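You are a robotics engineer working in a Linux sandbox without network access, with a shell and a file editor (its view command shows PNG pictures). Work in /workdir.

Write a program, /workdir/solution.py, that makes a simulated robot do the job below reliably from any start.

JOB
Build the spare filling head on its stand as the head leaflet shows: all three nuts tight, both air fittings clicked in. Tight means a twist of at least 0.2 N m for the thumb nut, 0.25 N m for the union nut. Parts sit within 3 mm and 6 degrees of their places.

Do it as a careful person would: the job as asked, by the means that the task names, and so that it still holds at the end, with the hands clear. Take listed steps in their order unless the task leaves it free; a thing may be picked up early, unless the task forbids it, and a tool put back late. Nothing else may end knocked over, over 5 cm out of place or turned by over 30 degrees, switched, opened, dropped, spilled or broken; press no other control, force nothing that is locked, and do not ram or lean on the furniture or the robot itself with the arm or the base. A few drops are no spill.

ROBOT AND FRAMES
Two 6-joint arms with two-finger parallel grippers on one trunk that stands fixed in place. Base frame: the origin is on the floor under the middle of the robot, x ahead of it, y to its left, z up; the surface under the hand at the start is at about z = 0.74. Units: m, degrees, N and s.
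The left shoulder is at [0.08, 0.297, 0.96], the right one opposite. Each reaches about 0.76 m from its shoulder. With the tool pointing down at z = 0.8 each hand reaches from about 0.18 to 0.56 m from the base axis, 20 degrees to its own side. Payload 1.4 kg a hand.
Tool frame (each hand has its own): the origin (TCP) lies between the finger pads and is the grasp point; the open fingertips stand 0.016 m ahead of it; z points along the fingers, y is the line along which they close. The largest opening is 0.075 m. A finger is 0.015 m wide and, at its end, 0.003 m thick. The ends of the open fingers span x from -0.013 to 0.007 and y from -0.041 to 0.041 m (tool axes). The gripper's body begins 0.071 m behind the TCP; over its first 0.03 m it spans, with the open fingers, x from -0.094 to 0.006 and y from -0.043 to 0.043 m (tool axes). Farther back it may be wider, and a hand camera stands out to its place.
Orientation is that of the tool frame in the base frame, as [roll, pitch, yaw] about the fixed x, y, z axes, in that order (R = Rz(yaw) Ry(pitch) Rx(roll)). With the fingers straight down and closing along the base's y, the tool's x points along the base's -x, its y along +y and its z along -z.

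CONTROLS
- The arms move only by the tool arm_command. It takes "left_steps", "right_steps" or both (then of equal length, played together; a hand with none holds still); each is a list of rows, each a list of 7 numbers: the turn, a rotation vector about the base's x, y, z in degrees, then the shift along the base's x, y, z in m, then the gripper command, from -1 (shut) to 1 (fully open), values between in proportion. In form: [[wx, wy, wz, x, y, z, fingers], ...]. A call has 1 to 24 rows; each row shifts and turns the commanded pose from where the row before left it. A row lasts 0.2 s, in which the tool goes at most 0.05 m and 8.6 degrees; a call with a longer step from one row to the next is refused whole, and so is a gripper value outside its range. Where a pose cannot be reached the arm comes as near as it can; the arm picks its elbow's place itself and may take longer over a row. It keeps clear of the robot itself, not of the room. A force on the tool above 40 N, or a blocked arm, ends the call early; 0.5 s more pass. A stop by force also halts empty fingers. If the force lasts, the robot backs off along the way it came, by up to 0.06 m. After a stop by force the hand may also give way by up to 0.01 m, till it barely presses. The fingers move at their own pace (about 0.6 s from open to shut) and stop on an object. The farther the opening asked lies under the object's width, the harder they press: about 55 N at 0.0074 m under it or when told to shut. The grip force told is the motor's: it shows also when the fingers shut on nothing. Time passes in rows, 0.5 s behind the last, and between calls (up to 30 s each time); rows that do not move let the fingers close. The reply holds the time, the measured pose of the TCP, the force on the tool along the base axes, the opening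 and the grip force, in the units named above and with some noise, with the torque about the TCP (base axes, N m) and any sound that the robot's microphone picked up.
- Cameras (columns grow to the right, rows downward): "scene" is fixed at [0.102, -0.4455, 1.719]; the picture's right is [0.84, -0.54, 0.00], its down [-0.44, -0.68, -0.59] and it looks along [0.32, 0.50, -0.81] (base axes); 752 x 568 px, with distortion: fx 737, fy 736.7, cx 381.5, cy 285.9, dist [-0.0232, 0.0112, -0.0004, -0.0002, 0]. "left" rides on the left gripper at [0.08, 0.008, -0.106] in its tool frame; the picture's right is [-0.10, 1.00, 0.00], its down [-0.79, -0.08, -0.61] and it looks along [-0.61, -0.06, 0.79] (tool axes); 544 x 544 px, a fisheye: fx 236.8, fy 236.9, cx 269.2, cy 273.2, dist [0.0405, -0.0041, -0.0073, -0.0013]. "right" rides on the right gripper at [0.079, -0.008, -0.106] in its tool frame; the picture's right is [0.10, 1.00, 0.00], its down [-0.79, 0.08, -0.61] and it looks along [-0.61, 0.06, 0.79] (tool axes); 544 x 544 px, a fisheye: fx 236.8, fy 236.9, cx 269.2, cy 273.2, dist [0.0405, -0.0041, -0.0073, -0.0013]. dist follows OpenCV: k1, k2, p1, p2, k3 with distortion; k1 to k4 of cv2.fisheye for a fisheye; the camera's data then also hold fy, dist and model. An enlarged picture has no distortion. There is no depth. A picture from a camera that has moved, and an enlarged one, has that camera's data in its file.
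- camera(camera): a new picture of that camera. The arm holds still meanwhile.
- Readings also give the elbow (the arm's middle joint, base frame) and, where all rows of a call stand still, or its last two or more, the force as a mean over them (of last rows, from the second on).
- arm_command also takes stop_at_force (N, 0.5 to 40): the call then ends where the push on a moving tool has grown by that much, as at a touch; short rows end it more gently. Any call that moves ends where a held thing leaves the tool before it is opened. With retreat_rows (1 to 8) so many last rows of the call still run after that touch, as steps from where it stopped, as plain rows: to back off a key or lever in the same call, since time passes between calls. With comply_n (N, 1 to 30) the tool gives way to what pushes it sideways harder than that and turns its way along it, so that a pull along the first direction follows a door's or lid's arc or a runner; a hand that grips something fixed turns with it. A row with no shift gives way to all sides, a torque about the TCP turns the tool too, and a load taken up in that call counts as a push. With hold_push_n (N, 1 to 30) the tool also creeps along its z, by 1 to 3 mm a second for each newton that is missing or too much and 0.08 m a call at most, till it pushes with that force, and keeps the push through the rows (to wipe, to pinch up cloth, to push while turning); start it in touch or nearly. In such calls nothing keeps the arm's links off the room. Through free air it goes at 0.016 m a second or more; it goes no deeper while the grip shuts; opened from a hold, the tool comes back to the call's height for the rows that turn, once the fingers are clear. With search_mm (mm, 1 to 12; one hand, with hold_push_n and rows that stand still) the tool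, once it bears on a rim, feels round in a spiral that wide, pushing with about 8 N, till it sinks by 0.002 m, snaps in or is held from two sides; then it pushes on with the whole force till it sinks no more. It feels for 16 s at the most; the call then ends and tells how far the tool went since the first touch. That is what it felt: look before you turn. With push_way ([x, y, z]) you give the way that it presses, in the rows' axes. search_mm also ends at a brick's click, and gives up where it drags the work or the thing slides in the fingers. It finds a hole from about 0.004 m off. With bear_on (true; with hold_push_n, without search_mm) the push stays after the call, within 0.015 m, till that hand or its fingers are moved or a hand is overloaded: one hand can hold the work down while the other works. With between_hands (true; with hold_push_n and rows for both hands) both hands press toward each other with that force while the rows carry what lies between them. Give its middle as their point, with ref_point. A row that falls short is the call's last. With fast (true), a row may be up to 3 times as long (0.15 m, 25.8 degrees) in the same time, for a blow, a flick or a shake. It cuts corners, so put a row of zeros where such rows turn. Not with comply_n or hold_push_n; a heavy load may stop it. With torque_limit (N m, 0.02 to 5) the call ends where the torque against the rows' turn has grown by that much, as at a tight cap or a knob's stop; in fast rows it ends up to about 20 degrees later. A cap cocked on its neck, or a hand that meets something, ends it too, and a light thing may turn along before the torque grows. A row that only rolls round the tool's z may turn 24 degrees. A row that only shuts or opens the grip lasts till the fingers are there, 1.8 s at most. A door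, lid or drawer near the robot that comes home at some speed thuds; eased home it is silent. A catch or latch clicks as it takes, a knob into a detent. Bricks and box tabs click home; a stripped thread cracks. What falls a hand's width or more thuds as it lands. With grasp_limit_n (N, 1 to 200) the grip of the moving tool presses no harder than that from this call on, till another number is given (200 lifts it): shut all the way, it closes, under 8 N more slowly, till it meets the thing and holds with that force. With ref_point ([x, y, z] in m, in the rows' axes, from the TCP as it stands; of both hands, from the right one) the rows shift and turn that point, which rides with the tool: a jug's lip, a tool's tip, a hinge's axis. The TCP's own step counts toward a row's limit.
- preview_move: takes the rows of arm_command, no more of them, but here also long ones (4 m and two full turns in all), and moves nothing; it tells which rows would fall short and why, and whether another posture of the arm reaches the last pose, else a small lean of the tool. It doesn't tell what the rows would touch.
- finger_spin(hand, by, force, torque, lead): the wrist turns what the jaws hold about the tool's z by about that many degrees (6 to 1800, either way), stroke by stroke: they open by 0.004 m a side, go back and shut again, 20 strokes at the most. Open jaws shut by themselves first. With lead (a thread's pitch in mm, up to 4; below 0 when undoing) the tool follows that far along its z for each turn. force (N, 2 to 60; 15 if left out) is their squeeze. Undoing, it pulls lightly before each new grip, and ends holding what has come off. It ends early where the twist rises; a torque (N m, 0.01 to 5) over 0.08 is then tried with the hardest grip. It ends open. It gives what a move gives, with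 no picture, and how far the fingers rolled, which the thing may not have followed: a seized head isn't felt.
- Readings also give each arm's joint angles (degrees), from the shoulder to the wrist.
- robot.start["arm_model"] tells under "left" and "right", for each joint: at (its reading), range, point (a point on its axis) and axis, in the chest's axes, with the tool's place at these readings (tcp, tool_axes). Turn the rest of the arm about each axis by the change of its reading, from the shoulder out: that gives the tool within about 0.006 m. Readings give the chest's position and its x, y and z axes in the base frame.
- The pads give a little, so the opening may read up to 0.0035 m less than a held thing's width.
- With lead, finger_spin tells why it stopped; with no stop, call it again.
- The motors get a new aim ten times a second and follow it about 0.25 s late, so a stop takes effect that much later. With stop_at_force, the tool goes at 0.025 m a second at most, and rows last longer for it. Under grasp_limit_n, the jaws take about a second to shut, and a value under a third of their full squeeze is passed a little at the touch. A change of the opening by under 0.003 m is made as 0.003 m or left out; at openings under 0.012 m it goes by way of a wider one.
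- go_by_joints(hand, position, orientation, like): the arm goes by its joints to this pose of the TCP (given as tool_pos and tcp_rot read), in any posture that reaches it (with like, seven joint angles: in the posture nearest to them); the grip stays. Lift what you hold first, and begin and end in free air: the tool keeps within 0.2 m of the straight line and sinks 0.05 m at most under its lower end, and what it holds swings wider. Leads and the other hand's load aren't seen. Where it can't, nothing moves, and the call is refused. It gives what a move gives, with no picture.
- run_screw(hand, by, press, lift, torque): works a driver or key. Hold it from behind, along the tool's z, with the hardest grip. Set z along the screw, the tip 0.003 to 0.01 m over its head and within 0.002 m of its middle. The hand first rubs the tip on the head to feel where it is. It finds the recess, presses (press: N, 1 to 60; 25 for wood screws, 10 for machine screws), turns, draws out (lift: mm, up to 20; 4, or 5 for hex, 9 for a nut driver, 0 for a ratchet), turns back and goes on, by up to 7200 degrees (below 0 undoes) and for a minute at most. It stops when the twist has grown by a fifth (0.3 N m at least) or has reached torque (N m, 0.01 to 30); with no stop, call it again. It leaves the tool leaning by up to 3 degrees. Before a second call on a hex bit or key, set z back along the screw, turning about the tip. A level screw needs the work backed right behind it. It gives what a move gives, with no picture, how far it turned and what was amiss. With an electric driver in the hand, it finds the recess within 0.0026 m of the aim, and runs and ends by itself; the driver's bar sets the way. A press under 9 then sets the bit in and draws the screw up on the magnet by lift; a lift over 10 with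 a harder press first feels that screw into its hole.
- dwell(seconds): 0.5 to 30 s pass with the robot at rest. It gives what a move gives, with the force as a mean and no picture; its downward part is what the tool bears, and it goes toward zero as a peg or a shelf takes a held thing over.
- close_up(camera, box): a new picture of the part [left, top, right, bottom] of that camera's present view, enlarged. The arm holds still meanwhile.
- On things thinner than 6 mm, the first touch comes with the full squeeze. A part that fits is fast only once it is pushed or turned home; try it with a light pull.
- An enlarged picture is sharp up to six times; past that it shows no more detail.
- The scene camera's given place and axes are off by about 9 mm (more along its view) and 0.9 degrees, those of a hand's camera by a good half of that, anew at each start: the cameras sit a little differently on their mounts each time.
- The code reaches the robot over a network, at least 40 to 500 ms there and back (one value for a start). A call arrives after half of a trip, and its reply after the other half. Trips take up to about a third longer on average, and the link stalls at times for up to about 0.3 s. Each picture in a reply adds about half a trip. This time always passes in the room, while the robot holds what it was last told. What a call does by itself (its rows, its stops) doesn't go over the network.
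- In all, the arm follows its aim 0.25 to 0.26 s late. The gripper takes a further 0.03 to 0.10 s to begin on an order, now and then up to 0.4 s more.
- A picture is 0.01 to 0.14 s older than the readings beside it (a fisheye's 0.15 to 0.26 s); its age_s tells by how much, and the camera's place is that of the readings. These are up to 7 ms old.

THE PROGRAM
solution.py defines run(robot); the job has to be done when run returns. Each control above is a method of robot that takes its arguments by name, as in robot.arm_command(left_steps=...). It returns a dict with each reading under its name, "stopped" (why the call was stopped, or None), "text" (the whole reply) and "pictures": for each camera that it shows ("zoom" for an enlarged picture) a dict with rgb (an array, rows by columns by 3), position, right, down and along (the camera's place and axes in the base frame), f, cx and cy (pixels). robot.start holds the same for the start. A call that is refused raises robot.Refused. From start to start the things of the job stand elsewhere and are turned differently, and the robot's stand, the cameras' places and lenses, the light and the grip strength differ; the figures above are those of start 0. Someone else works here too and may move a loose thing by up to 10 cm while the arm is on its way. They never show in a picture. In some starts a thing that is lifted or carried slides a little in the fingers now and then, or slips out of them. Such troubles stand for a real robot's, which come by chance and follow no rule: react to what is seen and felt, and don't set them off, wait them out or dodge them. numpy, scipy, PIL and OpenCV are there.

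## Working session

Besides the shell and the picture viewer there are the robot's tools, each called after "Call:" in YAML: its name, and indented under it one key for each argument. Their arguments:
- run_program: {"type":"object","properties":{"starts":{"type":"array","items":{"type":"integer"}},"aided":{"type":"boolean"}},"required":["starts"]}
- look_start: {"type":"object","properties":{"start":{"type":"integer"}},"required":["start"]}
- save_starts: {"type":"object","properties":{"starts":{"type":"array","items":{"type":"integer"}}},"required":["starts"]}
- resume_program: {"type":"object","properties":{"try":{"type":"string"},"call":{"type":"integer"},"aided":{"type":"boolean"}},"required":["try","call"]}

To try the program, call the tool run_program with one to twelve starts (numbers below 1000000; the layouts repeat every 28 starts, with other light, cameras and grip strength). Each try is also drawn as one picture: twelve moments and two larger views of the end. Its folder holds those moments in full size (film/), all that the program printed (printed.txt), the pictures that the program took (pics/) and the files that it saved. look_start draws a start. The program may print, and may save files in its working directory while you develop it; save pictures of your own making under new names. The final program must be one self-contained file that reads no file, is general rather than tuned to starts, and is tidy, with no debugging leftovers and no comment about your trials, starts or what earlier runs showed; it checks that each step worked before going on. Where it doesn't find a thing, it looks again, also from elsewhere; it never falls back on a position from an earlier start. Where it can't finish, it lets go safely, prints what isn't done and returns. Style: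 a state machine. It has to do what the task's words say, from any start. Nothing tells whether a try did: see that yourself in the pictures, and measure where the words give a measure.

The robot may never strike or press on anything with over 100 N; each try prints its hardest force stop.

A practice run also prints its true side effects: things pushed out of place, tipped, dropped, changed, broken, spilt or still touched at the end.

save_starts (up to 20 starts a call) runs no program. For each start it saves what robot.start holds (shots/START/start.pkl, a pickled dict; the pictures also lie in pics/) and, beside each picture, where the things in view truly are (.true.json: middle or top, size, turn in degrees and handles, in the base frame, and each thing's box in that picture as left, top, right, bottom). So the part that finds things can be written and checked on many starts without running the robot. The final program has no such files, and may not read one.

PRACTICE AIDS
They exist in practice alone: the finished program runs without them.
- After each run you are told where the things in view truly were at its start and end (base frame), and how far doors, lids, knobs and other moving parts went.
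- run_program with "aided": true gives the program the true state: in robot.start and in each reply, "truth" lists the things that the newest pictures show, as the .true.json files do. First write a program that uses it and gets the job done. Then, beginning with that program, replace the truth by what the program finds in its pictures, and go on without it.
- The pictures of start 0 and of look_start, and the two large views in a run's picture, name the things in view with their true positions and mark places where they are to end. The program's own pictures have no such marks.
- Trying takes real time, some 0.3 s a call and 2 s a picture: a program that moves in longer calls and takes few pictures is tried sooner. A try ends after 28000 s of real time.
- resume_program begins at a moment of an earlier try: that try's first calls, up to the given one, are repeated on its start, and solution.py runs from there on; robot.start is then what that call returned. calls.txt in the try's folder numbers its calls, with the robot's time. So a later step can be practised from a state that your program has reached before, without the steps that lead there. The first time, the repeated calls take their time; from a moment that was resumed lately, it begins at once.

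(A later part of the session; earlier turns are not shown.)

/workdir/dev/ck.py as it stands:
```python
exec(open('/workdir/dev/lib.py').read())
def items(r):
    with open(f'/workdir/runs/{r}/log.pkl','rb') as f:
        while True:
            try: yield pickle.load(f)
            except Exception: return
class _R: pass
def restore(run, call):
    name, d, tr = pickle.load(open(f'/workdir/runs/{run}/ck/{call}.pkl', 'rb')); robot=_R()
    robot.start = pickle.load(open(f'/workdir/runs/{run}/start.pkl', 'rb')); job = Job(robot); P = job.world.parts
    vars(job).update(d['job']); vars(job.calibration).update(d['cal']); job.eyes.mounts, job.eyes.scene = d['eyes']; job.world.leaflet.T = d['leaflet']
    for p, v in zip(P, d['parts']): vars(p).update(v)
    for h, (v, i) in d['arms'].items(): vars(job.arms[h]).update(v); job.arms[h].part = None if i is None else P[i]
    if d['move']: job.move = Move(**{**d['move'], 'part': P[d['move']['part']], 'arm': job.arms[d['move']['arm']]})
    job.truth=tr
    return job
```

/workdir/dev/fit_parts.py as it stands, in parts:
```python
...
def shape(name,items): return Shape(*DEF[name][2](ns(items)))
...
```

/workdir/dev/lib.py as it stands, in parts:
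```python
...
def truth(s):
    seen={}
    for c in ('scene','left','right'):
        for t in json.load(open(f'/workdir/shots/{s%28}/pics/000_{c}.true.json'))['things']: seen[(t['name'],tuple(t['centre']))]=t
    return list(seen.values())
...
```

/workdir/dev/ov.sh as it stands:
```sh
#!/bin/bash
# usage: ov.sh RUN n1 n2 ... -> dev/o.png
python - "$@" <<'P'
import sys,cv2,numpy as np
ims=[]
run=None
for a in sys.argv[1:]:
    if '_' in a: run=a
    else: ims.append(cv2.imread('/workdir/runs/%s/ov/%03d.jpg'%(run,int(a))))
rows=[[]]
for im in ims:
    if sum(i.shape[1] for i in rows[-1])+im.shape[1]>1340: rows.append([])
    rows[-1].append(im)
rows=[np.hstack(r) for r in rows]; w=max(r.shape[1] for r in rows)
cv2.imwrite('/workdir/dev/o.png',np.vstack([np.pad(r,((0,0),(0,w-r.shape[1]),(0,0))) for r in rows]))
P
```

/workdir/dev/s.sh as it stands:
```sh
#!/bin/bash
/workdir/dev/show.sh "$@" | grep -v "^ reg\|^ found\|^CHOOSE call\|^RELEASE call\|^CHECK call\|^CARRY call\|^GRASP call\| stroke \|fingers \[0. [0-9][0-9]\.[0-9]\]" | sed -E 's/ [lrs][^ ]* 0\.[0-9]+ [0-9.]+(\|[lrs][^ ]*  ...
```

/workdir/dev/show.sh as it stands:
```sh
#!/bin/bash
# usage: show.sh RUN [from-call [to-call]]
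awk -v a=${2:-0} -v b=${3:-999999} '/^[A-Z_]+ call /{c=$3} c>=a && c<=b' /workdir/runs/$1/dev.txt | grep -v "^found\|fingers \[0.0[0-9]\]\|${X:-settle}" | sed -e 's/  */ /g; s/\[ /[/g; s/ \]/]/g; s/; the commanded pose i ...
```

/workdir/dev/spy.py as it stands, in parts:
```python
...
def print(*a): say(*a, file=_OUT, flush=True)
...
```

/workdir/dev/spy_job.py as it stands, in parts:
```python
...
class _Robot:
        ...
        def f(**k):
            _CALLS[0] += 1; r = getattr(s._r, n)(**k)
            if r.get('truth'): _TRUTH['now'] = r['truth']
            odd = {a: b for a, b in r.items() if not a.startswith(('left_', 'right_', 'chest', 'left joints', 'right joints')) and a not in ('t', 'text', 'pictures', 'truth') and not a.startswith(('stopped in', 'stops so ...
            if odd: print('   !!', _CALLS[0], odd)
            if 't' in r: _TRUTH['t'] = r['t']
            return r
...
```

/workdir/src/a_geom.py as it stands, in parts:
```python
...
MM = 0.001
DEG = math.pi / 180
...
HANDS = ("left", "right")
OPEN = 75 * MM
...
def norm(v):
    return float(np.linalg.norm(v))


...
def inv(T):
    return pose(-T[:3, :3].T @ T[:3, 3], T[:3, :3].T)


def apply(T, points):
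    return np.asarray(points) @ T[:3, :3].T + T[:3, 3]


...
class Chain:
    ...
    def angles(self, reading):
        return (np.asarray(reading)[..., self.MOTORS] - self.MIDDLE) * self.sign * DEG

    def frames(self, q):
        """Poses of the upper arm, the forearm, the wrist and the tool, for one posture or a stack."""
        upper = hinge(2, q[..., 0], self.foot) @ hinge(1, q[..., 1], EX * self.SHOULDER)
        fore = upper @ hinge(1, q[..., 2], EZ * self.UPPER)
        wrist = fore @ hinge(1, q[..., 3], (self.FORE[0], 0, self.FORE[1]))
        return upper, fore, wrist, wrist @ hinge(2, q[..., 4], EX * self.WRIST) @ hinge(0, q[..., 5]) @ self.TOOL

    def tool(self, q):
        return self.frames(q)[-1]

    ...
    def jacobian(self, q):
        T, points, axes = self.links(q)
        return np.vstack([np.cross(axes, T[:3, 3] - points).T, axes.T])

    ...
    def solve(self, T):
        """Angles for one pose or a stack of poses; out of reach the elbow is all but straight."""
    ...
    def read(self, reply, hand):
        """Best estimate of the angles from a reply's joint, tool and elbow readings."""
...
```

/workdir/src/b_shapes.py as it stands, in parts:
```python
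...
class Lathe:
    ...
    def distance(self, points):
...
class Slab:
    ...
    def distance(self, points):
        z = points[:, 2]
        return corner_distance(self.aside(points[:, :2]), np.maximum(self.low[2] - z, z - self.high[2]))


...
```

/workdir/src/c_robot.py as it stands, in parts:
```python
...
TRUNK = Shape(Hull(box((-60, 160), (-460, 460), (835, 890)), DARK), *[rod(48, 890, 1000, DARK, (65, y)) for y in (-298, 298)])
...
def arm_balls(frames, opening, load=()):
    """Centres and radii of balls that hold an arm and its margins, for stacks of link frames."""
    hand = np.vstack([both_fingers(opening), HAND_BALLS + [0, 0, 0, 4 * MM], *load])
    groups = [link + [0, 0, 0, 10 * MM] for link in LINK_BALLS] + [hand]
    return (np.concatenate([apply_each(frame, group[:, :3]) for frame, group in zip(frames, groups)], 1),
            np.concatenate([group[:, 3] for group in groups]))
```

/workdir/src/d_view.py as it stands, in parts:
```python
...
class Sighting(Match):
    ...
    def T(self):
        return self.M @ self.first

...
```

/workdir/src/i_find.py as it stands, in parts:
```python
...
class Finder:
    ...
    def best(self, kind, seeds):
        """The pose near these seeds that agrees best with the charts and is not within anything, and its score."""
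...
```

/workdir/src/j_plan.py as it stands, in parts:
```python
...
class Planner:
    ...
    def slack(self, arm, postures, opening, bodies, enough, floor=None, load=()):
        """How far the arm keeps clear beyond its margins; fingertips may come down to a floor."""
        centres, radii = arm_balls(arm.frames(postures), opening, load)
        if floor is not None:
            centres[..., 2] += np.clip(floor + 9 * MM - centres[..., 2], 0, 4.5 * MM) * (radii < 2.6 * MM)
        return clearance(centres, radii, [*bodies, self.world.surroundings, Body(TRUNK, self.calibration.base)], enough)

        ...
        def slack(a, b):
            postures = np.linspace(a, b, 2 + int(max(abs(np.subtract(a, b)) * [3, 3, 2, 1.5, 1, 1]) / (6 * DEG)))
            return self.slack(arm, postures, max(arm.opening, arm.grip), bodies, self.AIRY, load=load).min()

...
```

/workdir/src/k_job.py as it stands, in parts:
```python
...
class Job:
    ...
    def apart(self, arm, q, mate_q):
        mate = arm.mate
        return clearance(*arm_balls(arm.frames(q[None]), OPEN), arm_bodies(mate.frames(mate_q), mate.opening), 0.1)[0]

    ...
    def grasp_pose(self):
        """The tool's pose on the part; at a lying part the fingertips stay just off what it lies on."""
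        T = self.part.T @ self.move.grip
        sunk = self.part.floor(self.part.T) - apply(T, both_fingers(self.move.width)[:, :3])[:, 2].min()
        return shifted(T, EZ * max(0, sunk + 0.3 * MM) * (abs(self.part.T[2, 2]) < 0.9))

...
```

```bash
cd /workdir && dev/s.sh 028_start5 160 570 | cut -c1-200 | head -70; grep "found" runs/028_start5/dev.txt | grep -o "dish [^|]*"
```

```text
 checked #12 buffer/302 off [-0.0 -0.3 -0.0] [-1.3 -0.8 0.] err [0.1 0.2 0.] tilt 0 foot 78
REACH call 168 t 229.1 black air fitting left stage [172. -231. 7.] cost 9.8T tilt 29
 eye_on #13 True/277 [-0.8 0.0 -0.2] [-0.0 0.8 -0.4] 
 eye_on #14 True/232 [-1.1 -0.3 -0.4] [-0.0 0.4 -0.2] 
 fingers [0 200] 11.5 57.9
SET_DOWN call 188 t 273.7
 eye_on #15 True/202 [0.5 0.6 -0.4] [-0.2 0.1 -0.3] 
 !! 190 {'left hand out of reach, approached as far as the arm can': "row 1 (row 1: the arm would meet the robot's body; short by 0.005 m and 0.0 degrees)"}
SET_DOWN: the left arm fell short
RECOVER call 191 t 275.6
 !! 192 {'left hand out of reach, approached as far as the arm can': "row 8 (row 8: the arm would meet the robot's body; short by 0.008 m and 0.0 degrees)"}
CARRY: the left arm fell short
RECOVER call 193 t 278.7
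SET_DOWN call 195 t 286.5
 eye_on #16 True/199 [0.4 -0.0 0.1] [0.0 -0.0 0.2] 
 press [1.5] [] F 5.9 off [-129.5 -44.3 -108.0] [1.5 -89.8 0.] 
REACH call 200 t 293.5 drip dish right stage [210. -82. 0.] cost 11.9 tilt 55
 eye_on #17 True/276 [-0.5 4.1 -2.0] [-0.4 -0.3 -0.4] err [-0.3 -5.8 2.] tilt 0 foot 0
 eye_on #18 True/260 [0.3 0.6 -0.0] [0.3 0.1 -0.0] err [-0.6 -6.4 2.1] tilt 0 foot 0
 fingers [0 200] 1.8 58.3
 !! 222 {'stopped': 'stopped in row 10 (right hand): the held thing left the tool'}
CARRY: the right arm stopped in row 10 (right hand): the held thing left the tool
RECOVER call 223 t 332.1
SURVEY call 226 t 343.2
CHOOSE: no way to take the drip dish
RECOVER call 277 t 389.9
SURVEY call 277 t 389.9
CHOOSE: no way to take the drip dish
RECOVER call 331 t 468.1
SURVEY call 331 t 468.1
CHOOSE: no way to take the drip dish
RECOVER call 384 t 548.2
SURVEY call 384 t 548.2
REACH call 437 t 627.8 drip dish right final cost 1.9 tilt 45
 eye_on #19 True/276 [0.2 1.0 -1.2] [0.2 -0.7 -0.3] err [-1. -2.2 1.2] tilt 0 foot 0
 eye_on #20 True/374 [-0.8 -0.4 -0.1] [-0.3 0.5 0.7] err [-0.2 -1.7 1.3] tilt 0 foot 0
 fingers [0 200] 1.8 58.1
INSERT call 456 t 675.5
 measure #21 sup 0.4 0.81/816 moved [4.6 1.2 -0.5] off [5.1 0.0 12.3] [-0.4 -0.4 0.8] err [-1.1 -1.1 -0.4] tilt 1 foot 20
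 measure #22 sup 0.4 0.82/815 moved [0.0 -0.1 0.0] off [-1.2 1.7 10.8] [0.6 -0.1 -0.4] err [-1.7 -0.6 0.1] tilt 0 foot 18
 press [1] [0.] F 4.2 off [1.0 -0.1 2.5] [0.1 -0.8 -0.3] err [-1.9 -0.8 1.5] tilt 0 foot 11
 press [3] [0.6] F 6.6 off [3.2 0.0 -2.] [0.1 -1.2 -0.6] err [-2. -0.1 2.] tilt 0 foot 8
 checked #23 drip dish/556 off [0.1 -0.5 -0.1] [-0.7 0.1 -0.9] err [-0.1 0.4 0.2] tilt 0 foot 8
REACH call 474 t 695.6 carrier plate left final cost 1.8 tilt 20
 eye_on #24 True/254 [2.0 -3.2 2.2] [-0.2 -0.4 -0.2] err [-2.1 2.9 -2.6] tilt 0 foot 0
 eye_on #25 True/235 [0.1 -0.3 0.3] [-0.0 -0.2 0.1] err [-2.3 3.3 -2.9] tilt 0 foot 0
 fingers [0 200] 59.7 58.1
INSERT call 494 t 738.1
 measure #26 sup 0.6 0.85/939 moved [-1.5 -0.9 -1.5] off [-3.3 -2.9 29.9] [0.3 0.2 -0.9] err [0.3 -0. -0.3] tilt 0 foot 119
 measure #27 sup 0.6 0.83/937 moved [0.1 0.2 0.0] off [0.0 -0.9 29.3] [-0.7 0.1 -0.1] err [0.9 0.8 0.3] tilt 1 foot 118
 measure #28 sup 0.6 0.83/918 moved [0.5 -0.3 -0.2] off [0.4 0.5 28.7] [-0.0 0.0 -0.6] err [0.5 0.5 -0.1] tilt 0 foot 118
 press [1] [0.] F 1.4 off [0.7 -0.8 20.7] [-1. 0.0 -0.6] err [0.3 0.7 1.9] tilt 1 foot 112
 press [2] [0.] F 5.9 off [-1.5 0.5 -1.7] [-0.5 -0.0 0.0] err [2.5 0.4 1.4] tilt 0 foot 89
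 checked #29 carrier plate/1039 off [0.3 0.2 -0.1] [0.1 0.0 -0.1] err [0.7 -0.3 -0.2] tilt 0 foot 90
REACH call 533 t 776.6 thumb nut right stage [180. -202. 0.] cost 0.1 tilt 20
 eye_on #30 True/261 [1.7 0.3 -0.4] [0.2 -0.1 0.0] err [-1.1 -0.5 0.5] tilt 0 foot 0
 eye_on #31 True/245 [-0.6 -0.2 -0.1] [-0.0 -0.1 0.] err [-0.5 -0.3 0.6] tilt 0 foot 0
 fingers [0 200] 24.8 57.5
SET_DOWN call 546 t 799.8
 eye_on #32 True/201 [-0.1 0.2 -0.4] [0.3 -0.1 0.] err [1.5 3.2 0.2] tilt 1 foot 26
 press [1.5] [] F 8.7 off [296.3 -203.2 -100.7] [-0.4 -0.4 -0.] err [0.8 3.1 0.8] tilt 1 foot 0
REACH call 551 t 807.2 thumb nut left final cost 0.1 tilt 20
 eye_on #33 True/264 [3.9 1.0 4.5] [0.1 -0.3 -0.0] err [-2.8 2.2 -4.5] tilt 0 foot 0
 eye_on #34 True/270 [-0.1 -0.8 0.2] [-0.3 -0.6 0.] err [-2.6 3. -4.8] tilt 0 foot 0
 fingers [0 200] 24.8 57.9
 !! 565 {'stopped': 'stopped in row 8 (left hand): the held thing left the tool'}
GRASP: the left arm stopped in row 8 (left hand): the held thing left the tool
RECOVER call 566 t 830.8
SURVEY call 569 t 840.8
dish 100 [354, 242, 9] 
dish 100 [289, 160, 9][0.0, 0.0, -1.0] 
dish 99 [289, 160, 9][0.0, 0.0, -1.0] 
dish 95 [289, 160, 9][0.0, 0.0, -1.0] 
dish 97 [289, 160, 9] 
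```

```bash
cd /workdir; grep -h "meet the robot" runs/*/dev.txt runs/*/printed.txt 2>/dev/null | cut -c1-260 | head; grep -l "meet the robot" runs/*/dev.txt; cat > dev/t2.py <<'EOF'
exec(open('/workdir/dev/ck.py').read())
for run,call,t0,t1 in (('028_start5',188,273.7,278.8),('028_start12',659,0,0)):
    job=restore(run,call); t0=t0 or job.truth['t']; t1=t1 or t0+9
    for i in items(run):
        if i[0]=='send' and t0<i[7]['t']<=t1:
            r=i[7]; a=job.arms[i[2]]; mq=a.mate.chain.angles(r[a.mate.hand+'_joint angles'])
            print(run,i[1],i[2],r['t'],len(i[5]),'q',i[6]/DEG,'mate',mq/DEG,'tool',r[i[2]+'_tool_pos'])
            c,rad=arm_balls(a.chain.frames(i[6][None]),OPEN)
            d=TRUNK.distance(c[0])-rad; print('   apart %.0f'%(job.apart(a,i[6],mq)/MM),'trunk %.0f'%(d.min()/MM),c[0][d.argmin()],'min x',c[0][(c[0][:,0]-rad).argmin()])
EOF
python dev/t2.py
```

```text
   !! 661 {'left hand out of reach, approached as far as the arm can': "row 9 (row 9: the arm would meet the robot's body; short by 0.015 m and 0.0 degrees)"}
   !! 190 {'left hand out of reach, approached as far as the arm can': "row 1 (row 1: the arm would meet the robot's body; short by 0.005 m and 0.0 degrees)"}
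   !! 192 {'left hand out of reach, approached as far as the arm can': "row 8 (row 8: the arm would meet the robot's body; short by 0.008 m and 0.0 degrees)"}
runs/028_start12/dev.txt
runs/028_start5/dev.txt
028_start5 press left 275.6 11 q [-59.36  33.54  18.81  11.7   15.33 -29.61] mate [ -0.1 -40.   34.7  75.2  -0.1  -0.3] tool [0.3008, -0.0614, 0.79]
   apart 100 trunk -7 [ 0.17 -0.01  0.85] min x [0.13 0.19 1.13]
028_start5 glide left 278.7 12 q [-59.5   30.09  18.27  15.67  15.32 -29.54] mate [ -0.1 -40.   34.7  75.2  -0.1  -0.3] tool [0.2984, -0.0595, 0.8125]
   apart 100 trunk -9 [ 0.17 -0.01  0.87] min x [0.12 0.2  1.13]
```

```bash
cd /workdir && dev/s.sh 028_start12 655 730 | cut -c1-200 | head -20;  cat > dev/t2.py <<'EOF'
exec(open('/workdir/dev/ck.py').read())
for run,call,t0,t1 in (('028_start12',659,0,0),('028_start12',659,1300,1330)):
    job=restore(run,call); t0=t0 or job.truth['t']; t1=t1 or t0+19
    for i in items(run):
        if i[0]=='send' and t0<i[7]['t']<=t1 and i[1]=='glide':
            r=i[7]; a=job.arms[i[2]]; mq=a.mate.chain.angles(r[a.mate.hand+'_joint angles'])
            print(run,i[1],i[2],r['t'],len(i[5]),'q',i[6]/DEG,'mate',mq/DEG,'tool',r[i[2]+'_tool_pos'])
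            c,rad=arm_balls(a.chain.frames(i[6][None]),r[i[2]+'_opening'])
            d=TRUNK.distance(c[0])-rad; print('   apart %.0f'%(job.apart(a,i[6],mq)/MM),'trunk %.0f'%(d.min()/MM),c[0][d.argmin()]/MM,rad[d.argmin()]/MM, apply(inv(a.chain.tool(i[6])),c[0][d.argmin()])/MM)
job=restore('028_start5',188); a=job.arms['left']
for q in ([-59.36,33.54,18.81,11.7,15.33,-29.61],[-59.5,30.09,18.27,15.67,15.32,-29.54]):
    q=np.array(q)*DEG;c,rad=arm_balls(a.chain.frames(q[None]),0.012); d=TRUNK.distance(c[0])-rad;print('trunk %.0f'%(d.min()/MM),c[0][d.argmin()]/MM,rad[d.argmin()]/MM, apply(inv(a.chain.tool(q)),c[0][d.argmin()])/MM)
    print('calibrated', job.planner.slack(a,q[None],0.012,[],0.1)/MM)
# nearest accepted
for run in sorted(glob.glob('/workdir/runs/028_*')):
    run=os.path.basename(run); job=restore(run,0); best=[]
    for i in items(run):
        if i[0]=='send':
            a=job.arms[i[2]]; c,rad=arm_balls(a.chain.frames(i[5][::3]),i[7][i[2]+'_opening']); d=TRUNK.distance(c.reshape(-1,3)).reshape(c.shape[:2])-rad
            k=np.unravel_index(d.argmin(),d.shape); best.append((d.min()/MM,i[2],(c[k]/MM).round().tolist(),rad[k[1]]/MM))
    print(run,sorted(best)[:1])
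EOF
python dev/t2.py
```

```text
 checked #51 valve body/744 off [-0.2 -0.6 -0.2] [-0.3 0.3 1.0] err [-0. 0.3 -0.5] tilt 0 foot 45
REACH call 659 t 1210.9 nozzle liner left final cost 5.4 tilt 35
 !! 661 {'left hand out of reach, approached as far as the arm can': "row 9 (row 9: the arm would meet the robot's body; short by 0.015 m and 0.0 degrees)"}
REACH: the left arm fell short
RECOVER call 662 t 1220.4
 fingers [0.] 0.0 38.0
SURVEY call 666 t 1233.2
REACH call 723 t 1291.3 nozzle liner right final cost 5.4 tilt 80
 eye_on #52 True/310 [1.1 -1.3 0.1] [-0.8 -0.0 1.0] err [-0.6 1.1 -1.1] tilt 90 foot -2
 eye_on #53 True/151 [0.7 1.4 -0.0] [-0.1 -0.0 -0.2] err [-1.4 -0.3 -1.] tilt 90 foot -2
 fingers [0 200] 40.0 50.9
028_start12 glide left 1220.4 29 q [-67.39  30.18  24.95  61.78  38.89  56.09] mate [ 39.9  48.6 -29.9  42.1  11.7 -15. ] tool [0.2743, 0.1309, 0.8717]
   apart 35 trunk -8 [169.97  64.74 871.89] 18.0 [-84. -34. -84.]
028_start12 glide left 1305.3 15 q [  0.48 -40.5   35.28  74.83  -0.11  -0.2 ] mate [ 0.   8.   5.2 56.7 -0.1  1.9] tool [0.1895, 0.3006, 1.0023]
   apart 100 trunk 63 [ 172.79  300.51 1030.14] 3.5666666666666664 [  6.   0. -32.]
028_start12 glide right 1312.5 28 q [ 68.08  58.97 -29.58  65.01 -10.7  -90.89] mate [  0.5 -40.5  35.2  74.8  -0.1  -0.1] tool [0.305, 0.1104, 0.7995]
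   apart 7 trunk 22 [186.03  90.97 843.97] 4.433333333333334 [-95.    64.25 -58.  ]
028_start12 glide right 1316.4 8 q [ 67.87  59.85 -25.22  59.71  -9.81 -92.58] mate [  0.5 -40.5  35.2  74.8  -0.1  -0.1] tool [0.3029, 0.107, 0.7729]
   apart 21 trunk 21 [185.23  84.52 819.4 ] 4.433333333333334 [-95.    64.25 -58.  ]
028_start12 glide right 1325.9 8 q [ 67.42  57.79 -26.19  62.8   -9.02 -92.78] mate [  0.5 -40.5  35.2  74.8  -0.1  -0. ] tool [0.3038, 0.1053, 0.7926]
   apart 12 trunk 26 [204.14 111.5  865.39] 18.0 [-84.  34. -84.]
trunk -7 [173.93  -8.   850.76] 21.0 [  89.   -9. -121.]
calibrated [5.86]
trunk -9 [171.72  -5.56 873.22] 21.0 [  89.   -9. -121.]
calibrated [3.6]
028_start10 [(np.float64(2.5062683717622276), 'left', [184.0, 68.0, 821.0], np.float64(21.0))]
028_start12 [(np.float64(-34.09036368902833), 'left', [174.0, 18.0, 880.0], np.float64(48.0))]
028_start15 [(np.float64(23.651988927714267), 'left', [205.0, 15.0, 827.0], np.float64(21.0))]
028_start18 [(np.float64(2.079680620287419), 'right', [210.0, 70.0, 859.0], np.float64(48.0))]
028_start19 [(np.float64(7.069909903904371), 'left', [188.0, -98.0, 868.0], np.float64(21.0))]
028_start2 [(np.float64(5.992451997219667), 'left', [187.0, 38.0, 829.0], np.float64(21.0))]
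028_start3 [(np.float64(5.050096543886617), 'left', [169.0, 92.0, 830.0], np.float64(4.433333333333334))]
028_start5 [(np.float64(-12.66269677641028), 'left', [168.0, -4.0, 836.0], np.float64(21.0))]
```

```bash
cd /workdir && dev/s.sh 028_start18 765 900 | cut -c1-190; grep "found" runs/028_start18/dev.txt | grep -o "nut [^|]*" | tr '\n' ' '; dev/s.sh 028_start5 1465 1500 | cut -c1-190;  grep "found" runs/028_start5/dev.txt | tail -2 | grep -o "fitting [^|]*"
```

```text
 eye_on #60 True/294 [1.1 -0.2 0.4] [-0.1 -0.0 0.] err [0.7 1.9 3.] tilt 0 foot 0
 fingers [0 200] 8.9 51.6
INSERT call 779 t 1392.0
 measure #61 sup 0.5 0.61/436 moved [0.3 -1.9 -0.1] off [1.2 -2.1 87.1] [0.5 0.0 0.] err [0.3 -0.3 -0.7] tilt 0 foot 141
 measure #62 sup 0.6 0.73/285 moved [-0.6 1.1 -0.4] off [-0.2 1.3 28.7] [-0.3 -0.0 -0.] err [-0.1 0.4 -0.2] tilt 0 foot 83
 measure #63 sup 0.7 0.79/280 moved [-0.1 -0.1 -0.2] off [0.6 0.1 28.7] [-0.6 -0.3 0.] err [0.2 0.3 -0.2] tilt 1 foot 83
 press [1] [0.] F -0.3 off [-2.3 -3.4 14.9] [-2.1 0.5 0.] err [0.4 -0.3 0.6] tilt 2 foot 69
 press [2] [0.] F 1.8 off [1.3 -0.4 0.5] [0.0 -0.0 -0.] err [-0.8 0.5 -0.] tilt 0 foot 55
CHECK: the valve stem is 7.5 mm and 1 degrees off
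 checked #64 valve stem/111 off [-2. -5.0 5.1] [0.5 -0.0 0.] err [2.6 5.6 -4.6] tilt 0 foot 55
REACH call 802 t 1416.8 valve stem left final cost 1.0 tilt 30
 eye_on blind
 eye_on blind
 fingers [0 200] 8.6 50.6
INSERT call 812 t 1430.4
 measure #65 sup 0.8 1.03/29 moved [0.1 2.0 -3.] off [-2.2 -4.3 2.1] [-1.0 0.5 0.] err [2.4 3.5 -1.6] tilt 1 foot 54
 press [2] [0.] F 2.1 off [-1.8 -2.3 2.2] [-0.2 0.2 0.] err [2.2 3.2 -1.7] tilt 1 foot 54
 press [5] [0.6] F 8.5 off [-1.6 -3.7 0.2] [-0.5 0.2 0.] err [2. 4.3 0.3] tilt 1 foot 54
 checked #66 valve stem/139 off [0.0 -0.0 0.5] [-0.4 -0.2 -0.] err [-0.3 -0.4 -0.1] tilt 0 foot 55
REACH call 822 t 1442.7 valve gasket left final cost 1.1 tilt 30
 eye_on #67 True/437 [3.6 -1.5 3.2] [-0.3 -0.0 -0.0] err [-3.6 1.3 -3.7] tilt 0 foot 8
 eye_on #68 True/386 [0.4 -0.4 -0.1] [-0.6 -1.2 0.0] err [-4.1 1.7 -3.6] tilt 0 foot 8
 fingers [0 200] 2.9 51.4
INSERT call 835 t 1468.0
 measure #69 sup 0.5 0.82/652 moved [1.1 -0.8 1.8] off [3.7 -5.7 19.9] [-1.8 -0.0 -0.] err [0.8 -0.3 -0.5] tilt 2 foot 142
 measure #70 sup 0.5 0.82/671 moved [-1.6 1.2 0.5] off [-0.9 2.0 17.1] [-0.0 0.3 0.] err [0.5 -0.1 -0.7] tilt 0 foot 140
 measure #71 sup 0.6 0.85/662 moved [0.2 0.1 -0.0] off [0.7 1.2 17.5] [-0.3 -0.0 0.] err [-0.2 -0.2 -1.1] tilt 0 foot 140
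 press [1] [0.] F 1.9 off [-0.0 0.6 11.4] [-0.9 0.2 0.] err [0.6 0.3 0.1] tilt 1 foot 135
CHECK: the valve gasket is 6.6 mm and 14 degrees off
 checked #72 valve gasket/684 off [-0.2 -0.0 6.6] [-8.4 11.3 0.] err [0.3 -0.3 -1.] tilt 14 foot 122
REACH call 859 t 1490.4 valve gasket left final cost 7.5T tilt 30
 eye_on #73 True/295 [0.8 0.7 -1.6] [-0.2 0.2 0.1] err [-0.6 -1.1 0.6] tilt 14 foot 122
 eye_on #74 True/273 [-0.2 0.4 0.5] [0.1 -0.3 0.0] err [-0.4 -1.5 0.1] tilt 14 foot 122
 fingers [0 200] 2.3 50.8
INSERT call 874 t 1529.6
 measure #75 sup 0.5 0.82/697 moved [0.6 -2.1 0.1] off [-0.1 -2.5 12.3] [0.5 1.8 -0.] err [-0.4 -0.4 -0.9] tilt 2 foot 135
 measure #76 sup 0.5 0.80/698 moved [-0.9 0.8 0.3] off [-0.2 1.8 18.0] [0.2 -0.0 -0.] err [-0.2 0.1 -0.5] tilt 0 foot 141
 measure #77 sup 0.6 0.86/697 moved [-0.3 0.2 -0.0] off [-0.0 0.8 17.7] [-0.0 0.0 -0.] err [0.6 0.2 -0.3] tilt 0 foot 141
 press [1] [0.] F 1.0 off [-0.8 -0.2 9.9] [-0.8 0.5 -0.] err [0.3 0.3 0.6] tilt 1 foot 134
 checked #78 valve gasket/563 off [-0.6 -1.3 0.2] [-0.1 -0.0 -0.] err [0.2 -0.6 -0.7] tilt 0 foot 124
REACH call 895 t 1548.6 valve spring right final cost 0.5 tilt 30
 eye_on #79 True/871 [-0.9 0.6 -1.3] [-0.0 -0.5 13.5] err [-0.4 -0.8 1.6] tilt 0 foot 0
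 eye_on #80 True/692 [1.4 -0.1 -2.3] [-0.1 -0.3 -9.6] err [-1.8 -0.6 3.9] tilt 0 foot 0
 fingers [0 200] 23.6 51.5
nut 90 [117, 62, 10]  nut 88 [-329, -204, 10]  nut 66 [199, -108, 17]  nut 68 [200, -108, 19]  nut 85 [-397, -146, 10]  SET_DOWN call 1465 t 2376.2
 eye_on #119 True/166 [-1.0 -1.5 1.8] [-1.7 0.9 -0.0] err [-2.1 2.2 -5.2] tilt 92 foot 24
 press [1.5] [] F 11.4 off [205.9 -230.5 -101.7] [-78.9 46.3 0.] err [-2.9 2.9 -3.6] tilt 90 foot -1
REACH call 1470 t 2383.3 black air fitting right final cost 2.7 tilt 60
 eye_on #120 True/272 [-2.6 3.4 -4.1] [-0.0 0.0 0.4] err [0.9 -1.1 4.2] tilt 91 foot 0
 eye_on #121 True/376 [0.5 0.9 0.4] [-0.2 0.1 -0.0] err [0.3 -2. 3.7] tilt 91 foot 0
 fingers [0 200] 0.0 44.1
GRASP: the fingers are 0 mm apart on the black air fitting
RECOVER call 1495 t 2422.6
SURVEY call 1498 t 2433.9
fitting 64 [-323, 104, 8][-0.81, -0.59, -0.02] 
fitting 52 [-178, -46, 7][-1.0, -0.04, -0.02] MISSING []
fitting 60 [-323, 104, 8][-0.81, -0.59, -0.02] 
fitting 50 [177, -217, 7][0.52, 0.85, -0.02] MISSING []
```

```bash
cd /workdir && cat > dev/final.py <<'EOF'
import sys,re,glob,numpy as np
for d in sorted(sum((glob.glob(f'/workdir/runs/{n}_start*') for n in sys.argv[1:]),[])):
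    out=[]
    for l in open(d+'/dev.txt'):
        m=re.match(r'  checked #\d+ ([a-z ]+) sup \S+ (\S+)/\d+ off \[(.*?)\] \[(.*?)\](?: true-est \[(.*?)\] tilt (\S+))?',l)
        if m:
            o=np.array(m.group(3).split(),float); e=np.array((m.group(5) or '0 0 0').split(),float)
            if np.linalg.norm(e)>20: e*=0
            t=o+e; out.append('%s %.0f:%.1f/%.1f(%.1f)'%(m.group(1).split()[-1][:4],float(m.group(2))*100,np.hypot(*t[:2]),t[2],o[2]))
    print(d.split('/')[-1],' '.join(out))
EOF
python dev/final.py 028
```

```text
028_start10 buff 109:0.1/0.0(-0.6) buff 96:1.1/0.0(-0.2) dish 94:0.1/-0.0(0.1) plat 90:0.1/-0.3(-0.5) nut 101:0.1/7.1(7.0) nut 114:0.1/0.0(-0.5) nut 88:0.2/7.0(7.1) nut 90:0.0/0.1(-0.5) body 62:0.9/-0.7(-0.3) line 66:0.7/-0.5(-0.5) stem 76:0.6/0.6(0.1) gask 94:0.6/-0.5(-0.5) spri 66:3.0/0.1(-0.1) cyli 72:0.6/0.0(-0.3) nut 66:1.3/4.5(4.4) nut 65:1.1/0.5(0.1) eye 100:1.6/0.1(-0.3) grip 63:0.8/0.3(0.2) fitt 79:0.6/-0.3(0.6)
028_start12 buff 99:0.2/0.0(-0.2) buff 103:0.1/0.0(-0.3) dish 87:1.4/0.0(0.1) plat 89:1.0/-0.4(-0.4) nut 104:0.2/7.0(6.8) nut 103:0.1/0.1(-0.5) nut 101:0.0/7.0(7.3) nut 111:0.1/0.1(-0.6) body 64:0.4/-0.7(-0.2) line 82:0.1/-0.5(-0.7) stem 77:1.8/0.6(-0.2) gask 97:1.5/-0.5(-0.7) spri 64:1.6/0.1(-0.6) cyli 76:1.6/0.0(-0.7) nut 69:1.4/4.5(4.1) nut 73:1.4/0.5(-0.3) eye 102:1.1/0.1(-0.3) grip 58:0.8/0.3(-0.1) fitt 76:1.1/-0.3(0.3) fitt 77:1.9/-0.8(-0.4)
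028_start15 buff 91:0.9/0.0(-0.0) buff 110:0.2/0.0(-0.1) dish 92:0.1/0.0(0.3) plat 81:1.0/-0.3(-0.1) nut 101:0.1/7.1(7.3) nut 97:0.0/0.0(-0.2) nut 100:0.2/7.1(7.4) nut 99:0.1/0.0(-0.2) body 66:1.6/-0.7(-0.1) line 68:1.1/-0.5(-0.3) stem 77:0.3/0.5(0.3) gask 91:0.5/-0.6(-0.2) spri 68:2.3/0.2(-0.2) cyli 69:0.8/0.0(-0.5) nut 68:1.4/4.5(4.5) nut 67:1.0/3.5(4.1) nut 63:0.9/3.5(4.0) nut 59:3.0/7.6(7.9) nut 65:0.9/3.5(3.9) nut 64:0.9/3.5(3.9)
028_start18 buff 93:1.0/0.0(-0.2) buff 91:1.1/-0.0(-0.4) dish 97:1.5/0.0(0.6) plat 86:1.1/-0.3(0.3) nut 95:0.1/7.1(7.8) nut 102:0.1/0.0(0.3) nut 100:0.1/7.1(7.8) nut 109:0.2/0.0(0.2) body 59:0.8/-0.7(0.3) line 66:2.4/-0.4(-0.5) stem 62:0.8/0.5(5.1) stem 72:0.5/0.5(0.6) gask 74:0.4/5.6(6.6) gask 91:2.0/-0.5(0.2) spri 66:1.1/0.2(-0.0) cyli 76:1.0/-0.0(0.2) nut 63:0.3/4.5(5.2) nut 70:1.3/0.5(0.8) eye 95:0.3/0.0(0.4) grip 58:1.0/0.2(0.5) fitt 65:0.2/-0.3(0.6) fitt 73:1.1/-0.8(0.7)
028_start19 buff 106:0.1/0.0(-0.0) buff 105:1.0/0.0(0.0) dish 93:0.0/0.0(0.1) plat 75:1.0/-0.3(-0.2) nut 108:0.1/7.0(6.9) nut 103:0.1/0.0(-0.5) nut 109:0.1/7.0(7.2) nut 93:0.1/0.0(0.1) body 57:1.3/-0.7(0.0) line 65:1.4/-0.5(-0.2) stem 82:1.5/0.5(0.3) gask 87:1.0/-0.6(-0.1) spri 59:2.0/0.1(-0.2) cyli 67:0.8/0.0(-0.2) nut 68:0.3/4.5(4.7) nut 72:0.5/0.5(-0.1) eye 99:1.0/0.0(-0.2) grip 55:0.1/0.3(0.1) fitt 83:0.4/-0.3(0.7) fitt 75:0.6/-0.8(0.1)
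028_start2 buff 104:1.0/-0.0(-0.0) buff 107:1.0/0.0(-0.2) dish 86:1.0/0.0(-0.3) plat 88:1.1/-0.4(-0.5) nut 94:0.1/7.1(6.9) nut 90:0.1/0.0(-0.5) nut 88:0.1/7.0(6.8) nut 97:0.0/0.0(-0.6) body 56:1.8/-0.7(-0.7) line 69:2.5/-0.5(-1.2)
028_start3 buff 90:1.0/0.0(-0.4) buff 104:1.0/0.0(-0.2) dish 89:1.0/0.0(-0.2) plat 81:1.0/-0.3(-0.1) nut 98:0.1/7.0(7.2) nut 102:0.2/0.0(-0.4) nut 106:0.1/7.1(7.4) nut 102:0.1/0.1(-0.1) body 66:0.2/-0.7(-0.5) line 84:0.7/-0.5(-0.5) stem 79:0.2/0.5(0.0) gask 92:0.7/-0.5(-0.5) spri 65:2.6/0.2(-0.3) cyli 76:0.5/0.0(-0.4) nut 68:0.5/4.5(4.4) nut 71:1.1/0.5(-0.0) eye 93:0.3/0.0(-0.2) grip 53:0.5/0.3(0.3) fitt 75:0.8/-0.3(0.5) fitt 71:0.9/-0.8(-0.4)
028_start5 buff 101:1.0/0.0(-0.2) buff 105:0.2/-0.0(-0.0) dish 99:0.1/0.0(-0.2) plat 88:1.0/-0.4(-0.2) nut 107:0.1/7.1(7.3) nut 101:0.2/0.1(-0.2) nut 110:0.2/7.1(6.9) nut 105:0.1/0.1(-0.3) body 65:0.6/-0.7(0.0) line 70:0.8/-0.5(-0.3) stem 74:0.5/0.6(0.1) gask 92:0.9/-0.5(-0.3) spri 64:2.5/0.2(-0.4) cyli 66:1.0/0.0(-0.4) nut 66:0.8/4.5(4.6) nut 68:0.6/0.5(0.1) eye 92:0.7/0.1(-0.1) grip 57:0.1/0.3(0.4) fitt 85:0.9/-0.3(0.8) fitt 84:0.4/-0.8(-0.8)
```

```bash
cd /workdir; awk '/^REACH call 1470/,/^RECOVER call 1495/' runs/028_start5/dev.txt | cut -c1-170; dev/ov.sh 028_start5 120 121; for s in 3 5 10 12 15 18 19; do echo "== $s"; awk '/^REACH.*valve spring/,/^REACH.*air cyl/' runs/028_start$s/dev.txt | grep "settle\|checked\|press\|fingers" | tail -4 | cut -c1-200; done; grep -n -A6 "^LINER\|^STEM\|^SPRING\|^CYLINDER" src/c_models.py | cut -c1-220 | head -30
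```

```text
REACH call 1470 t 2383.3 cpu 313 black air fitting right final cost 2.7 tilt 60
  eye_on #120 True sup 0.58 0.81/272 [-2.68  3.42 -4.16] [-0.04  0.02  0.44] true-est [ 0.9 -1.1  4.2] tilt 91 yaw -72 foot 0
GRASP call 1475 t 2394.6 cpu 314
   settle right False [ 0.01 -1.51 -3.61] -> [ 0.05 -5.42 -7.41] [ 0.33  0.45 -0.63] 9.8s
  eye_on #121 True sup 0.64 0.88/376 [0.55 0.95 0.49] [-0.27  0.15 -0.03] true-est [ 0.3 -2.   3.7] tilt 91 yaw -72 foot 0
   settle right False [ 0.6  -4.48 -6.9 ] -> [ -2.77  -3.9  -10.14] [ 0.92  1.4  -0.76] 12.5s
   fingers [  0 200] 0.0 44.1
GRASP: the fingers are 0 mm apart on the black air fitting
RECOVER call 1495 t 2422.6 cpu 315
== 3
   press [2] [0.] F [5.2, -2.6, 0.9] off [-0.56 -1.82  3.9 ] [-0.28  0.28  0.  ] true-est [-0.8 -0.2 -0.8] tilt 1 yaw 172 foot 117
   settle left True [0.56 1.82 6.1 ] -> [-0.19 -0.41  0.67] [-0.46  0.32 -0.06] 3.5s
   fingers [0.04] 35.6 0.0
  checked #70 valve spring sup 0.55 0.65/501 off [ 1.88 -1.27 -0.31] [ 0.11  0.09 -0.  ] true-est [-0.2 -0.7  0.5] tilt 0 yaw 175 foot 114
== 5
   press [2] [0.] F [1.3, -0.2, 1.9] off [ 2.64 -0.7   7.04] [ 0.2  -0.69  0.  ] true-est [1.3 0.2 1.1] tilt 1 yaw 113 foot 121
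   settle right True [-2.64  0.7   2.96] -> [ 0.02 -0.04  0.59] [-0.31 -0.15 -0.04] 3.1s
   fingers [0.04] 35.5 0.0
  checked #84 valve spring sup 0.56 0.64/361 off [-0.59  2.63 -0.41] [ 0.16 -0.95  0.  ] true-est [ 0.6 -0.1  0.6] tilt 0 yaw 108 foot 114
== 10
   press [2] [0.] F [7.7, 4.1, 1.6] off [ 1.17 -1.06  1.71] [-0.52 -0.04 -0.  ] true-est [ 0.4 -0.3  0.4] tilt 1 yaw -29 foot 115
   settle right True [-1.17  1.06  8.29] -> [ 0.35 -0.44 -0.18] [ 0.4   0.04 -0.11] 1.8s
   fingers [0.04] 35.6 0.0
  checked #71 valve spring sup 0.57 0.66/536 off [ 1.4  -1.01 -0.15] [-0.74 -0.38 -0.  ] true-est [ 1.2 -0.4  0.3] tilt 0 yaw -29 foot 114
== 12
   press [2] [0.] F [4.4, 5.1, 0.2] off [ 1.97 -1.09  2.4 ] [-0.6   0.17 -0.  ] true-est [ 0.3 -0.8 -0.2] tilt 1 yaw -91 foot 116
   settle right True [-1.97  1.09  7.6 ] -> [-0.15  0.11  1.68] [0.06 0.1  0.09] 2.9s
   fingers [0.04] 35.5 0.0
  checked #75 valve spring sup 0.55 0.64/447 off [ 0.54  0.01 -0.55] [-0.36 -0.27  0.  ] true-est [ 0.8 -0.8  0.7] tilt 0 yaw -91 foot 114
== 15
   press [2] [0.] F [6.2, 2.9, -0.2] off [ 0.48 -3.03  4.51] [-0.35 -0.39  0.  ] true-est [ 1.9  0.5 -0.4] tilt 0 yaw 48 foot 117
   settle right True [-0.48  3.03  5.49] -> [ 0.4  -0.32 -0.96] [0.08 0.28 0.08] 2.9s
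   fingers [0.04] 36.4 0.1
  checked #79 valve spring sup 0.58 0.68/504 off [-0.83 -1.76 -0.23] [ 0.84 -0.16  0.  ] true-est [ 0.2 -0.5  0.4] tilt 0 yaw 48 foot 114
== 18
   press [2] [0.] F [5.0, 6.3, 1.3] off [0.74 0.72 5.42] [-0.37  0.34  0.  ] true-est [-1.3 -1.8 -0.3] tilt 1 yaw 45 foot 118
   settle right True [-0.74 -0.72  4.58] -> [-0.02  0.11  2.15] [ 0.27 -0.03 -0.03] 5.1s
   fingers [0.04] 35.5 0.0
  checked #83 valve spring sup 0.57 0.66/359 off [-0.54 -0.68 -0.01] [-0.55 -0.36  0.  ] true-est [ 0.2 -0.4  0.2] tilt 0 yaw 44 foot 114
== 19
   press [2] [0.] F [5.1, -3.5, 1.7] off [-0.8  -1.41  4.86] [-0.32  0.21  0.  ] true-est [ 0.3 -0.5 -0.7] tilt 1 yaw -148 foot 117
   settle left True [0.8  1.41 5.14] -> [ 0.04 -0.   -0.35] [ 0.15 -0.15 -0.01] 1.0s
   fingers [0.04] 35.7 0.1
  checked #81 valve spring sup 0.49 0.59/570 off [ 0.73  2.23 -0.18] [ 0.29  0.15 -0.  ] true-est [ 0.8 -1.   0.3] tilt 0 yaw -143 foot 114
60:LINER = Shape(Lathe([(6, 0, WHITE), (9, 0), (10.5, 2), (10.5, 16), (19, 16), (20.4, 18), (20.4, 103),
61-                     (15, 103, LIGHT), (15, 30), (6, 20, DARK)]))
62:STEM = Shape(Lathe([(0, 0, STEEL), (7.7, 0), (8.7, 1), (8.7, 26), (5, 26), (5, 56.2), (14.2, 56.2), (14.2, 59.6),
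63-                    (5, 59.6), (5, 96.8), (3.8, 98), (0, 98)]))
64-GASKET = Shape(ring(21, 24.4, 5, RED))
65:SPRING = Shape(Lathe([(10.4, 0, STEEL), *[(12.4, 5.1 * coil) for coil in range(6)], (10.4, 25.5)]))
66:SPRING_WIRE = Shape(Coil(11.5, 1.9, [(0, 1.1), (0.76, 2), (4.91, 23.5), (5.67, 24.4)], STEEL))
67:CYLINDER = Shape(Lathe([(0, 10, LIGHT), (21, 10), (21, 0), (24.5, 0), (24.5, 14), (20, 14), (20, 22, NAVY),
68-                        (20, 34, LIGHT), (20, 48), (4.3, 48), (4.3, 38), (0, 38)]))
69-UNION_NUT = Shape(Lathe([(25, 0, STEEL), (29.2, 0), (29.2, 30.7), (28.6, 33.8), (20.5, 33.8), (20.5, 30.5),
70-                         (25, 30.5)]))
71-PHOTO_EYE = Shape(Lathe([(0, 0, STEEL), (5, 0), (5.9, 1), (5.9, 20), (8.3, 20), (8.3, 23.7), (7.35, 23.7, YELLOW),
72-                         (7.35, 43.8), (5.5, 45.9), (0, 45.9)]))
73-CAP_GRIPPER = Shape(Slab(rectangle(42, 38), 58.8, 63.3, LIGHT), Slab(rectangle(31.8, 27.8), 22, 58.8, LIGHT),
```

View /workdir/dev/o.png

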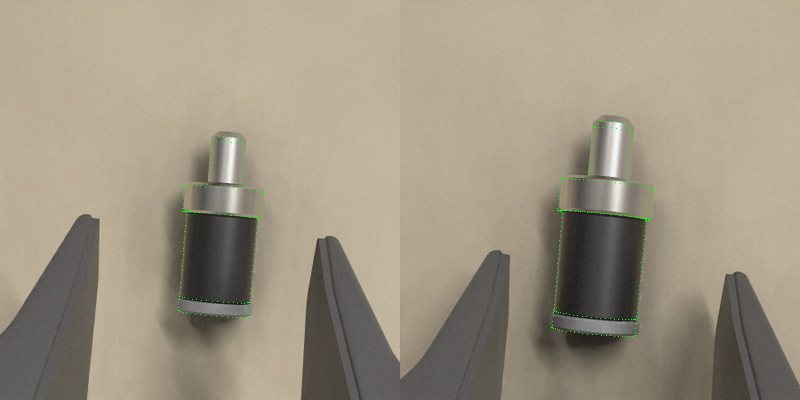

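```bash
cd /workdir && cat > dev/t2.py <<'EOF'
exec(open('/workdir/dev/ck.py').read())
job=restore('028_start5',1475); a=job.arms['right']
for i in items('028_start5'):
    if i[0]=='send' and 2394<i[7]['t']<=2423:
        r=i[7]; c,rad=arm_balls(a.chain.frames(i[6][None]),r['right_opening']); d=TRUNK.distance(c[0])-rad
        print(i[1],r['t'],'q',i[6]/DEG,'tug',(i[5][0]-i[3])/DEG,'F',r['right_wrist_force'],'trunk %.0f'%(d.min()/MM))
print(a.solve(job.grasp_pose())/DEG)
EOF
python dev/t2.py; grep -h "settle.*False" runs/028_*/dev.txt | wc -l;  grep -h "settle.*True" runs/028_*/dev.txt | wc -l
```

```text
glide 2394.6 q [25.4  53.27 -5.2  66.29 23.69 49.49] tug [ 0.72  1.09 -1.78 -1.33  2.01  1.3 ] F [1.0, 0.7, 0.0] trunk 92
glide 2398.3 q [25.6  58.64 -7.47 63.61 23.49 49.48] tug [ 0.61  1.37 -1.49 -0.97 -0.97  1.15] F [0.6, -0.3, 1.5] trunk 94
glide 2400.1 q [25.57 58.63 -7.47 63.61 23.74 49.5 ] tug [ 0.   -0.15  0.4  -1.05  2.01  1.16] F [0.2, -0.6, 0.2] trunk 94
glide 2402.0 q [25.63 58.65 -7.49 63.48 23.72 49.48] tug [ 0.   -0.15  0.4  -1.05  0.15  1.15] F [1.6, -0.8, 0.2] trunk 94
nudge 2403.0 q [25.62 58.68 -7.5  63.42 23.73 49.48] tug [ 0.   -0.15  2.11 -3.61 -1.2   2.1 ] F [-1.3, -0.1, 1.5] trunk 94
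nudge 2404.0 q [25.61 58.69 -7.51 63.41 23.75 49.52] tug [ 0.   -0.15  2.16 -3.48 -1.3   2.23] F [-1.8, -0.8, 0.5] trunk 94
nudge 2405.0 q [25.6  58.69 -7.5  63.43 23.71 49.51] tug [ 0.   -0.15  2.29 -3.67 -1.47  2.31] F [-2.9, -0.9, 0.6] trunk 94
nudge 2406.0 q [25.61 58.77 -8.03 64.01 23.29 49.69] tug [ 0.   -0.15 -0.33  2.78 -3.04  2.22] F [-4.4, -1.3, 1.0] trunk 94
nudge 2407.1 q [25.51 58.78 -8.54 65.2  22.51 49.  ] tug [ 0.   -0.15 -0.33  2.72 -2.75 -1.87] F [-4.9, -1.3, 0.4] trunk 94
nudge 2408.1 q [25.57 58.81 -9.12 65.18 22.98 49.29] tug [ 0.   -0.15 -0.33 -2.51  3.59  2.93] F [-2.5, -1.4, 0.2] trunk 94
glide 2410.3 q [25.64 58.7  -8.48 64.21 23.7  49.3 ] tug [ 0.   -0.15  0.49 -1.12  2.04  1.16] F [0.3, 0.4, 0.7] trunk 94
glide 2412.1 q [25.38 58.73 -8.39 64.2  23.73 49.3 ] tug [-1.   -0.15  0.46 -1.07  0.15  1.16] F [0.7, 0.2, -0.1] trunk 94
glide 2413.9 q [25.33 58.76 -8.41 64.21 23.73 49.28] tug [ 0.   -0.15  0.45 -1.07  1.81  1.15] F [-1.1, -0.1, 0.9] trunk 94
glide 2415.7 q [25.39 58.77 -8.39 64.13 23.74 49.3 ] tug [ 0.61 -0.15  0.45 -1.07  0.15  1.16] F [0.7, 0.4, 0.4] trunk 94
glide 2417.6 q [25.39 58.8  -8.41 64.17 23.79 49.3 ] tug [ 0.   -0.15  0.45 -1.06  1.61  1.15] F [-0.5, -0.3, 0.7] trunk 94
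nudge 2418.6 q [25.42 58.88 -9.13 66.   22.72 49.29] tug [ 0.   -0.15 -0.33  3.8  -3.34  0.  ] F [-3.7, -2.1, 1.3] trunk 94
nudge 2419.6 q [25.39 58.9  -9.54 65.97 22.62 49.01] tug [ 0.   -0.15 -0.33 -2.45 -1.38 -1.5 ] F [-4.1, -1.2, 0.9] trunk 94
nudge 2420.6 q [ 25.32  58.99 -10.    67.09  22.51  49.08] tug [ 0.   -0.15 -0.33  2.66 -1.51  2.34] F [-3.3, -1.5, 0.7] trunk 94
fingers 2421.8 q [ 25.22  58.92 -10.53  67.67  22.81  49.02] tug [ 0.07 -0.24  0.13 -0.61  0.11  0.05] F [-2.2, -1.6, 0.7] trunk 94
relax 2422.6 q [ 25.19  58.99 -11.22  67.78  22.8   49.03] tug [ 0.   -0.15 -0.33  0.29  0.14  0.  ] F [-4.4, -0.8, 1.1] trunk 94
[25.67 58.27 -5.99 61.82 23.49 49.95]
116
552
```

```bash
cd /workdir && grep -h "stopped in row" runs/028_start5/dev.txt | head -2 | cut -c1-400; cat > dev/drift.py <<'EOF'
exec(open('/workdir/dev/ck.py').read())
for run in sys.argv[1:]:
  job=restore(run,0); D={h:[] for h in HANDS}
  for i in items(run):
    if i[0]=='send' and i[1] in('glide','relax') and not i[8]:
        r=i[7]; h=i[2]; a=job.arms[h]; J=a.chain.jacobian(i[6]); tau=J.T@np.r_[r[h+'_wrist_force'],r[h+'_moment']]
        e=(i[5][-1]-a.slack(i[6]))+tau/a.STIFFNESS
        D[h].append([r['t'],*(J@e)[:3]/MM,*(J@e)[3:]/DEG])
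  for h in HANDS:
    A=np.array(D[h]); print(run,h)
    for t in range(0,3200,300):
        m=(A[:,0]>=t)&(A[:,0]<t+300)
        if m.sum()>2: print('  ',t,m.sum(),np.median(A[m,1:],0).round(1))
EOF
python dev/drift.py 028_start5 028_start3
```

```text
   !! 222 {'stopped': 'stopped in row 10 (right hand): the held thing left the tool; the commanded pose is now the measured one'}
CARRY: the right arm stopped in row 10 (right hand): the held thing left the tool; the commanded pose is now the measured one
028_start5 left
   0 25 [ 0.5 -0.8  0.5 -0.2 -0.5  0. ]
   300 21 [ 2.9  1.7  4.3 -0.1 -0.6  0.3]
   600 18 [ 9.6 -1.2  3.8 -0.8 -1.9  0.2]
   900 36 [ 7.7 -2.5  4.  -0.5 -2.1  0.6]
   1200 39 [-6.9  1.  -2.4  0.6  1.5  0.1]
   1500 30 [-5.3  3.1 -1.7  0.8  1.1  0.1]
   1800 18 [-8.3  3.7 -4.   1.1  1.8 -0.2]
   2100 30 [ 1.1  0.8 -0.2  0.2 -0.   0. ]
   2400 15 [-2.3 -0.8 -1.7 -0.   0.6 -0.2]
028_start5 right
   0 17 [-0.  -0.1  0.2 -0.1  0.  -0.2]
   300 21 [-2.1 -0.5 -0.9 -0.3  0.7  0. ]
   600 19 [-2.7 -1.2 -0.5 -0.   0.4  0. ]
   1200 5 [ 1.2 -0.6  1.  -0.1 -0.1 -0.1]
   1500 10 [ 6.4  0.1  1.9  0.2 -1.2  0.2]
   1800 10 [-4.3 -0.9 -2.4 -0.1  0.9  0.3]
   2100 3 [ 3.5  0.9  0.4  0.5 -1.3 -0.5]
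   2400 29 [-2.7 -2.5 -0.2 -0.6  0.5 -0.2]
028_start3 left
   0 24 [-0.6  1.9 -1.2  0.5  0.3  0. ]
   300 25 [-0.6 -0.3 -1.4 -0.1  0.3  0.2]
   600 34 [-6.5  0.8 -1.1  0.1  1.4  0.2]
   900 30 [-0.2  2.9 -0.1  0.6  0.   0.7]
   1200 18 [-4.3 -1.7 -1.6 -0.1  0.6 -0.3]
   1500 30 [-7.   2.9  0.1  0.7  1.5  0.1]
   1800 10 [-2.3  0.5 -1.4  0.2  0.8 -0.2]
028_start3 right
   0 13 [ 0.7  3.  -0.3  0.9 -0.1 -0.3]
   300 3 [-1.5  0.1 -0.6  0.2  0.6 -0. ]
   900 3 [-3.5  1.8 -4.   0.3  1.3  0.2]
   1200 14 [-2.6 -0.9 -2.2 -0.3  0.8 -0.1]
   1500 3 [ 4.   0.8  0.9  0.3 -0.9  0.1]
   1800 14 [-3.4  0.6 -0.5  0.2  0.9 -0.1]
```

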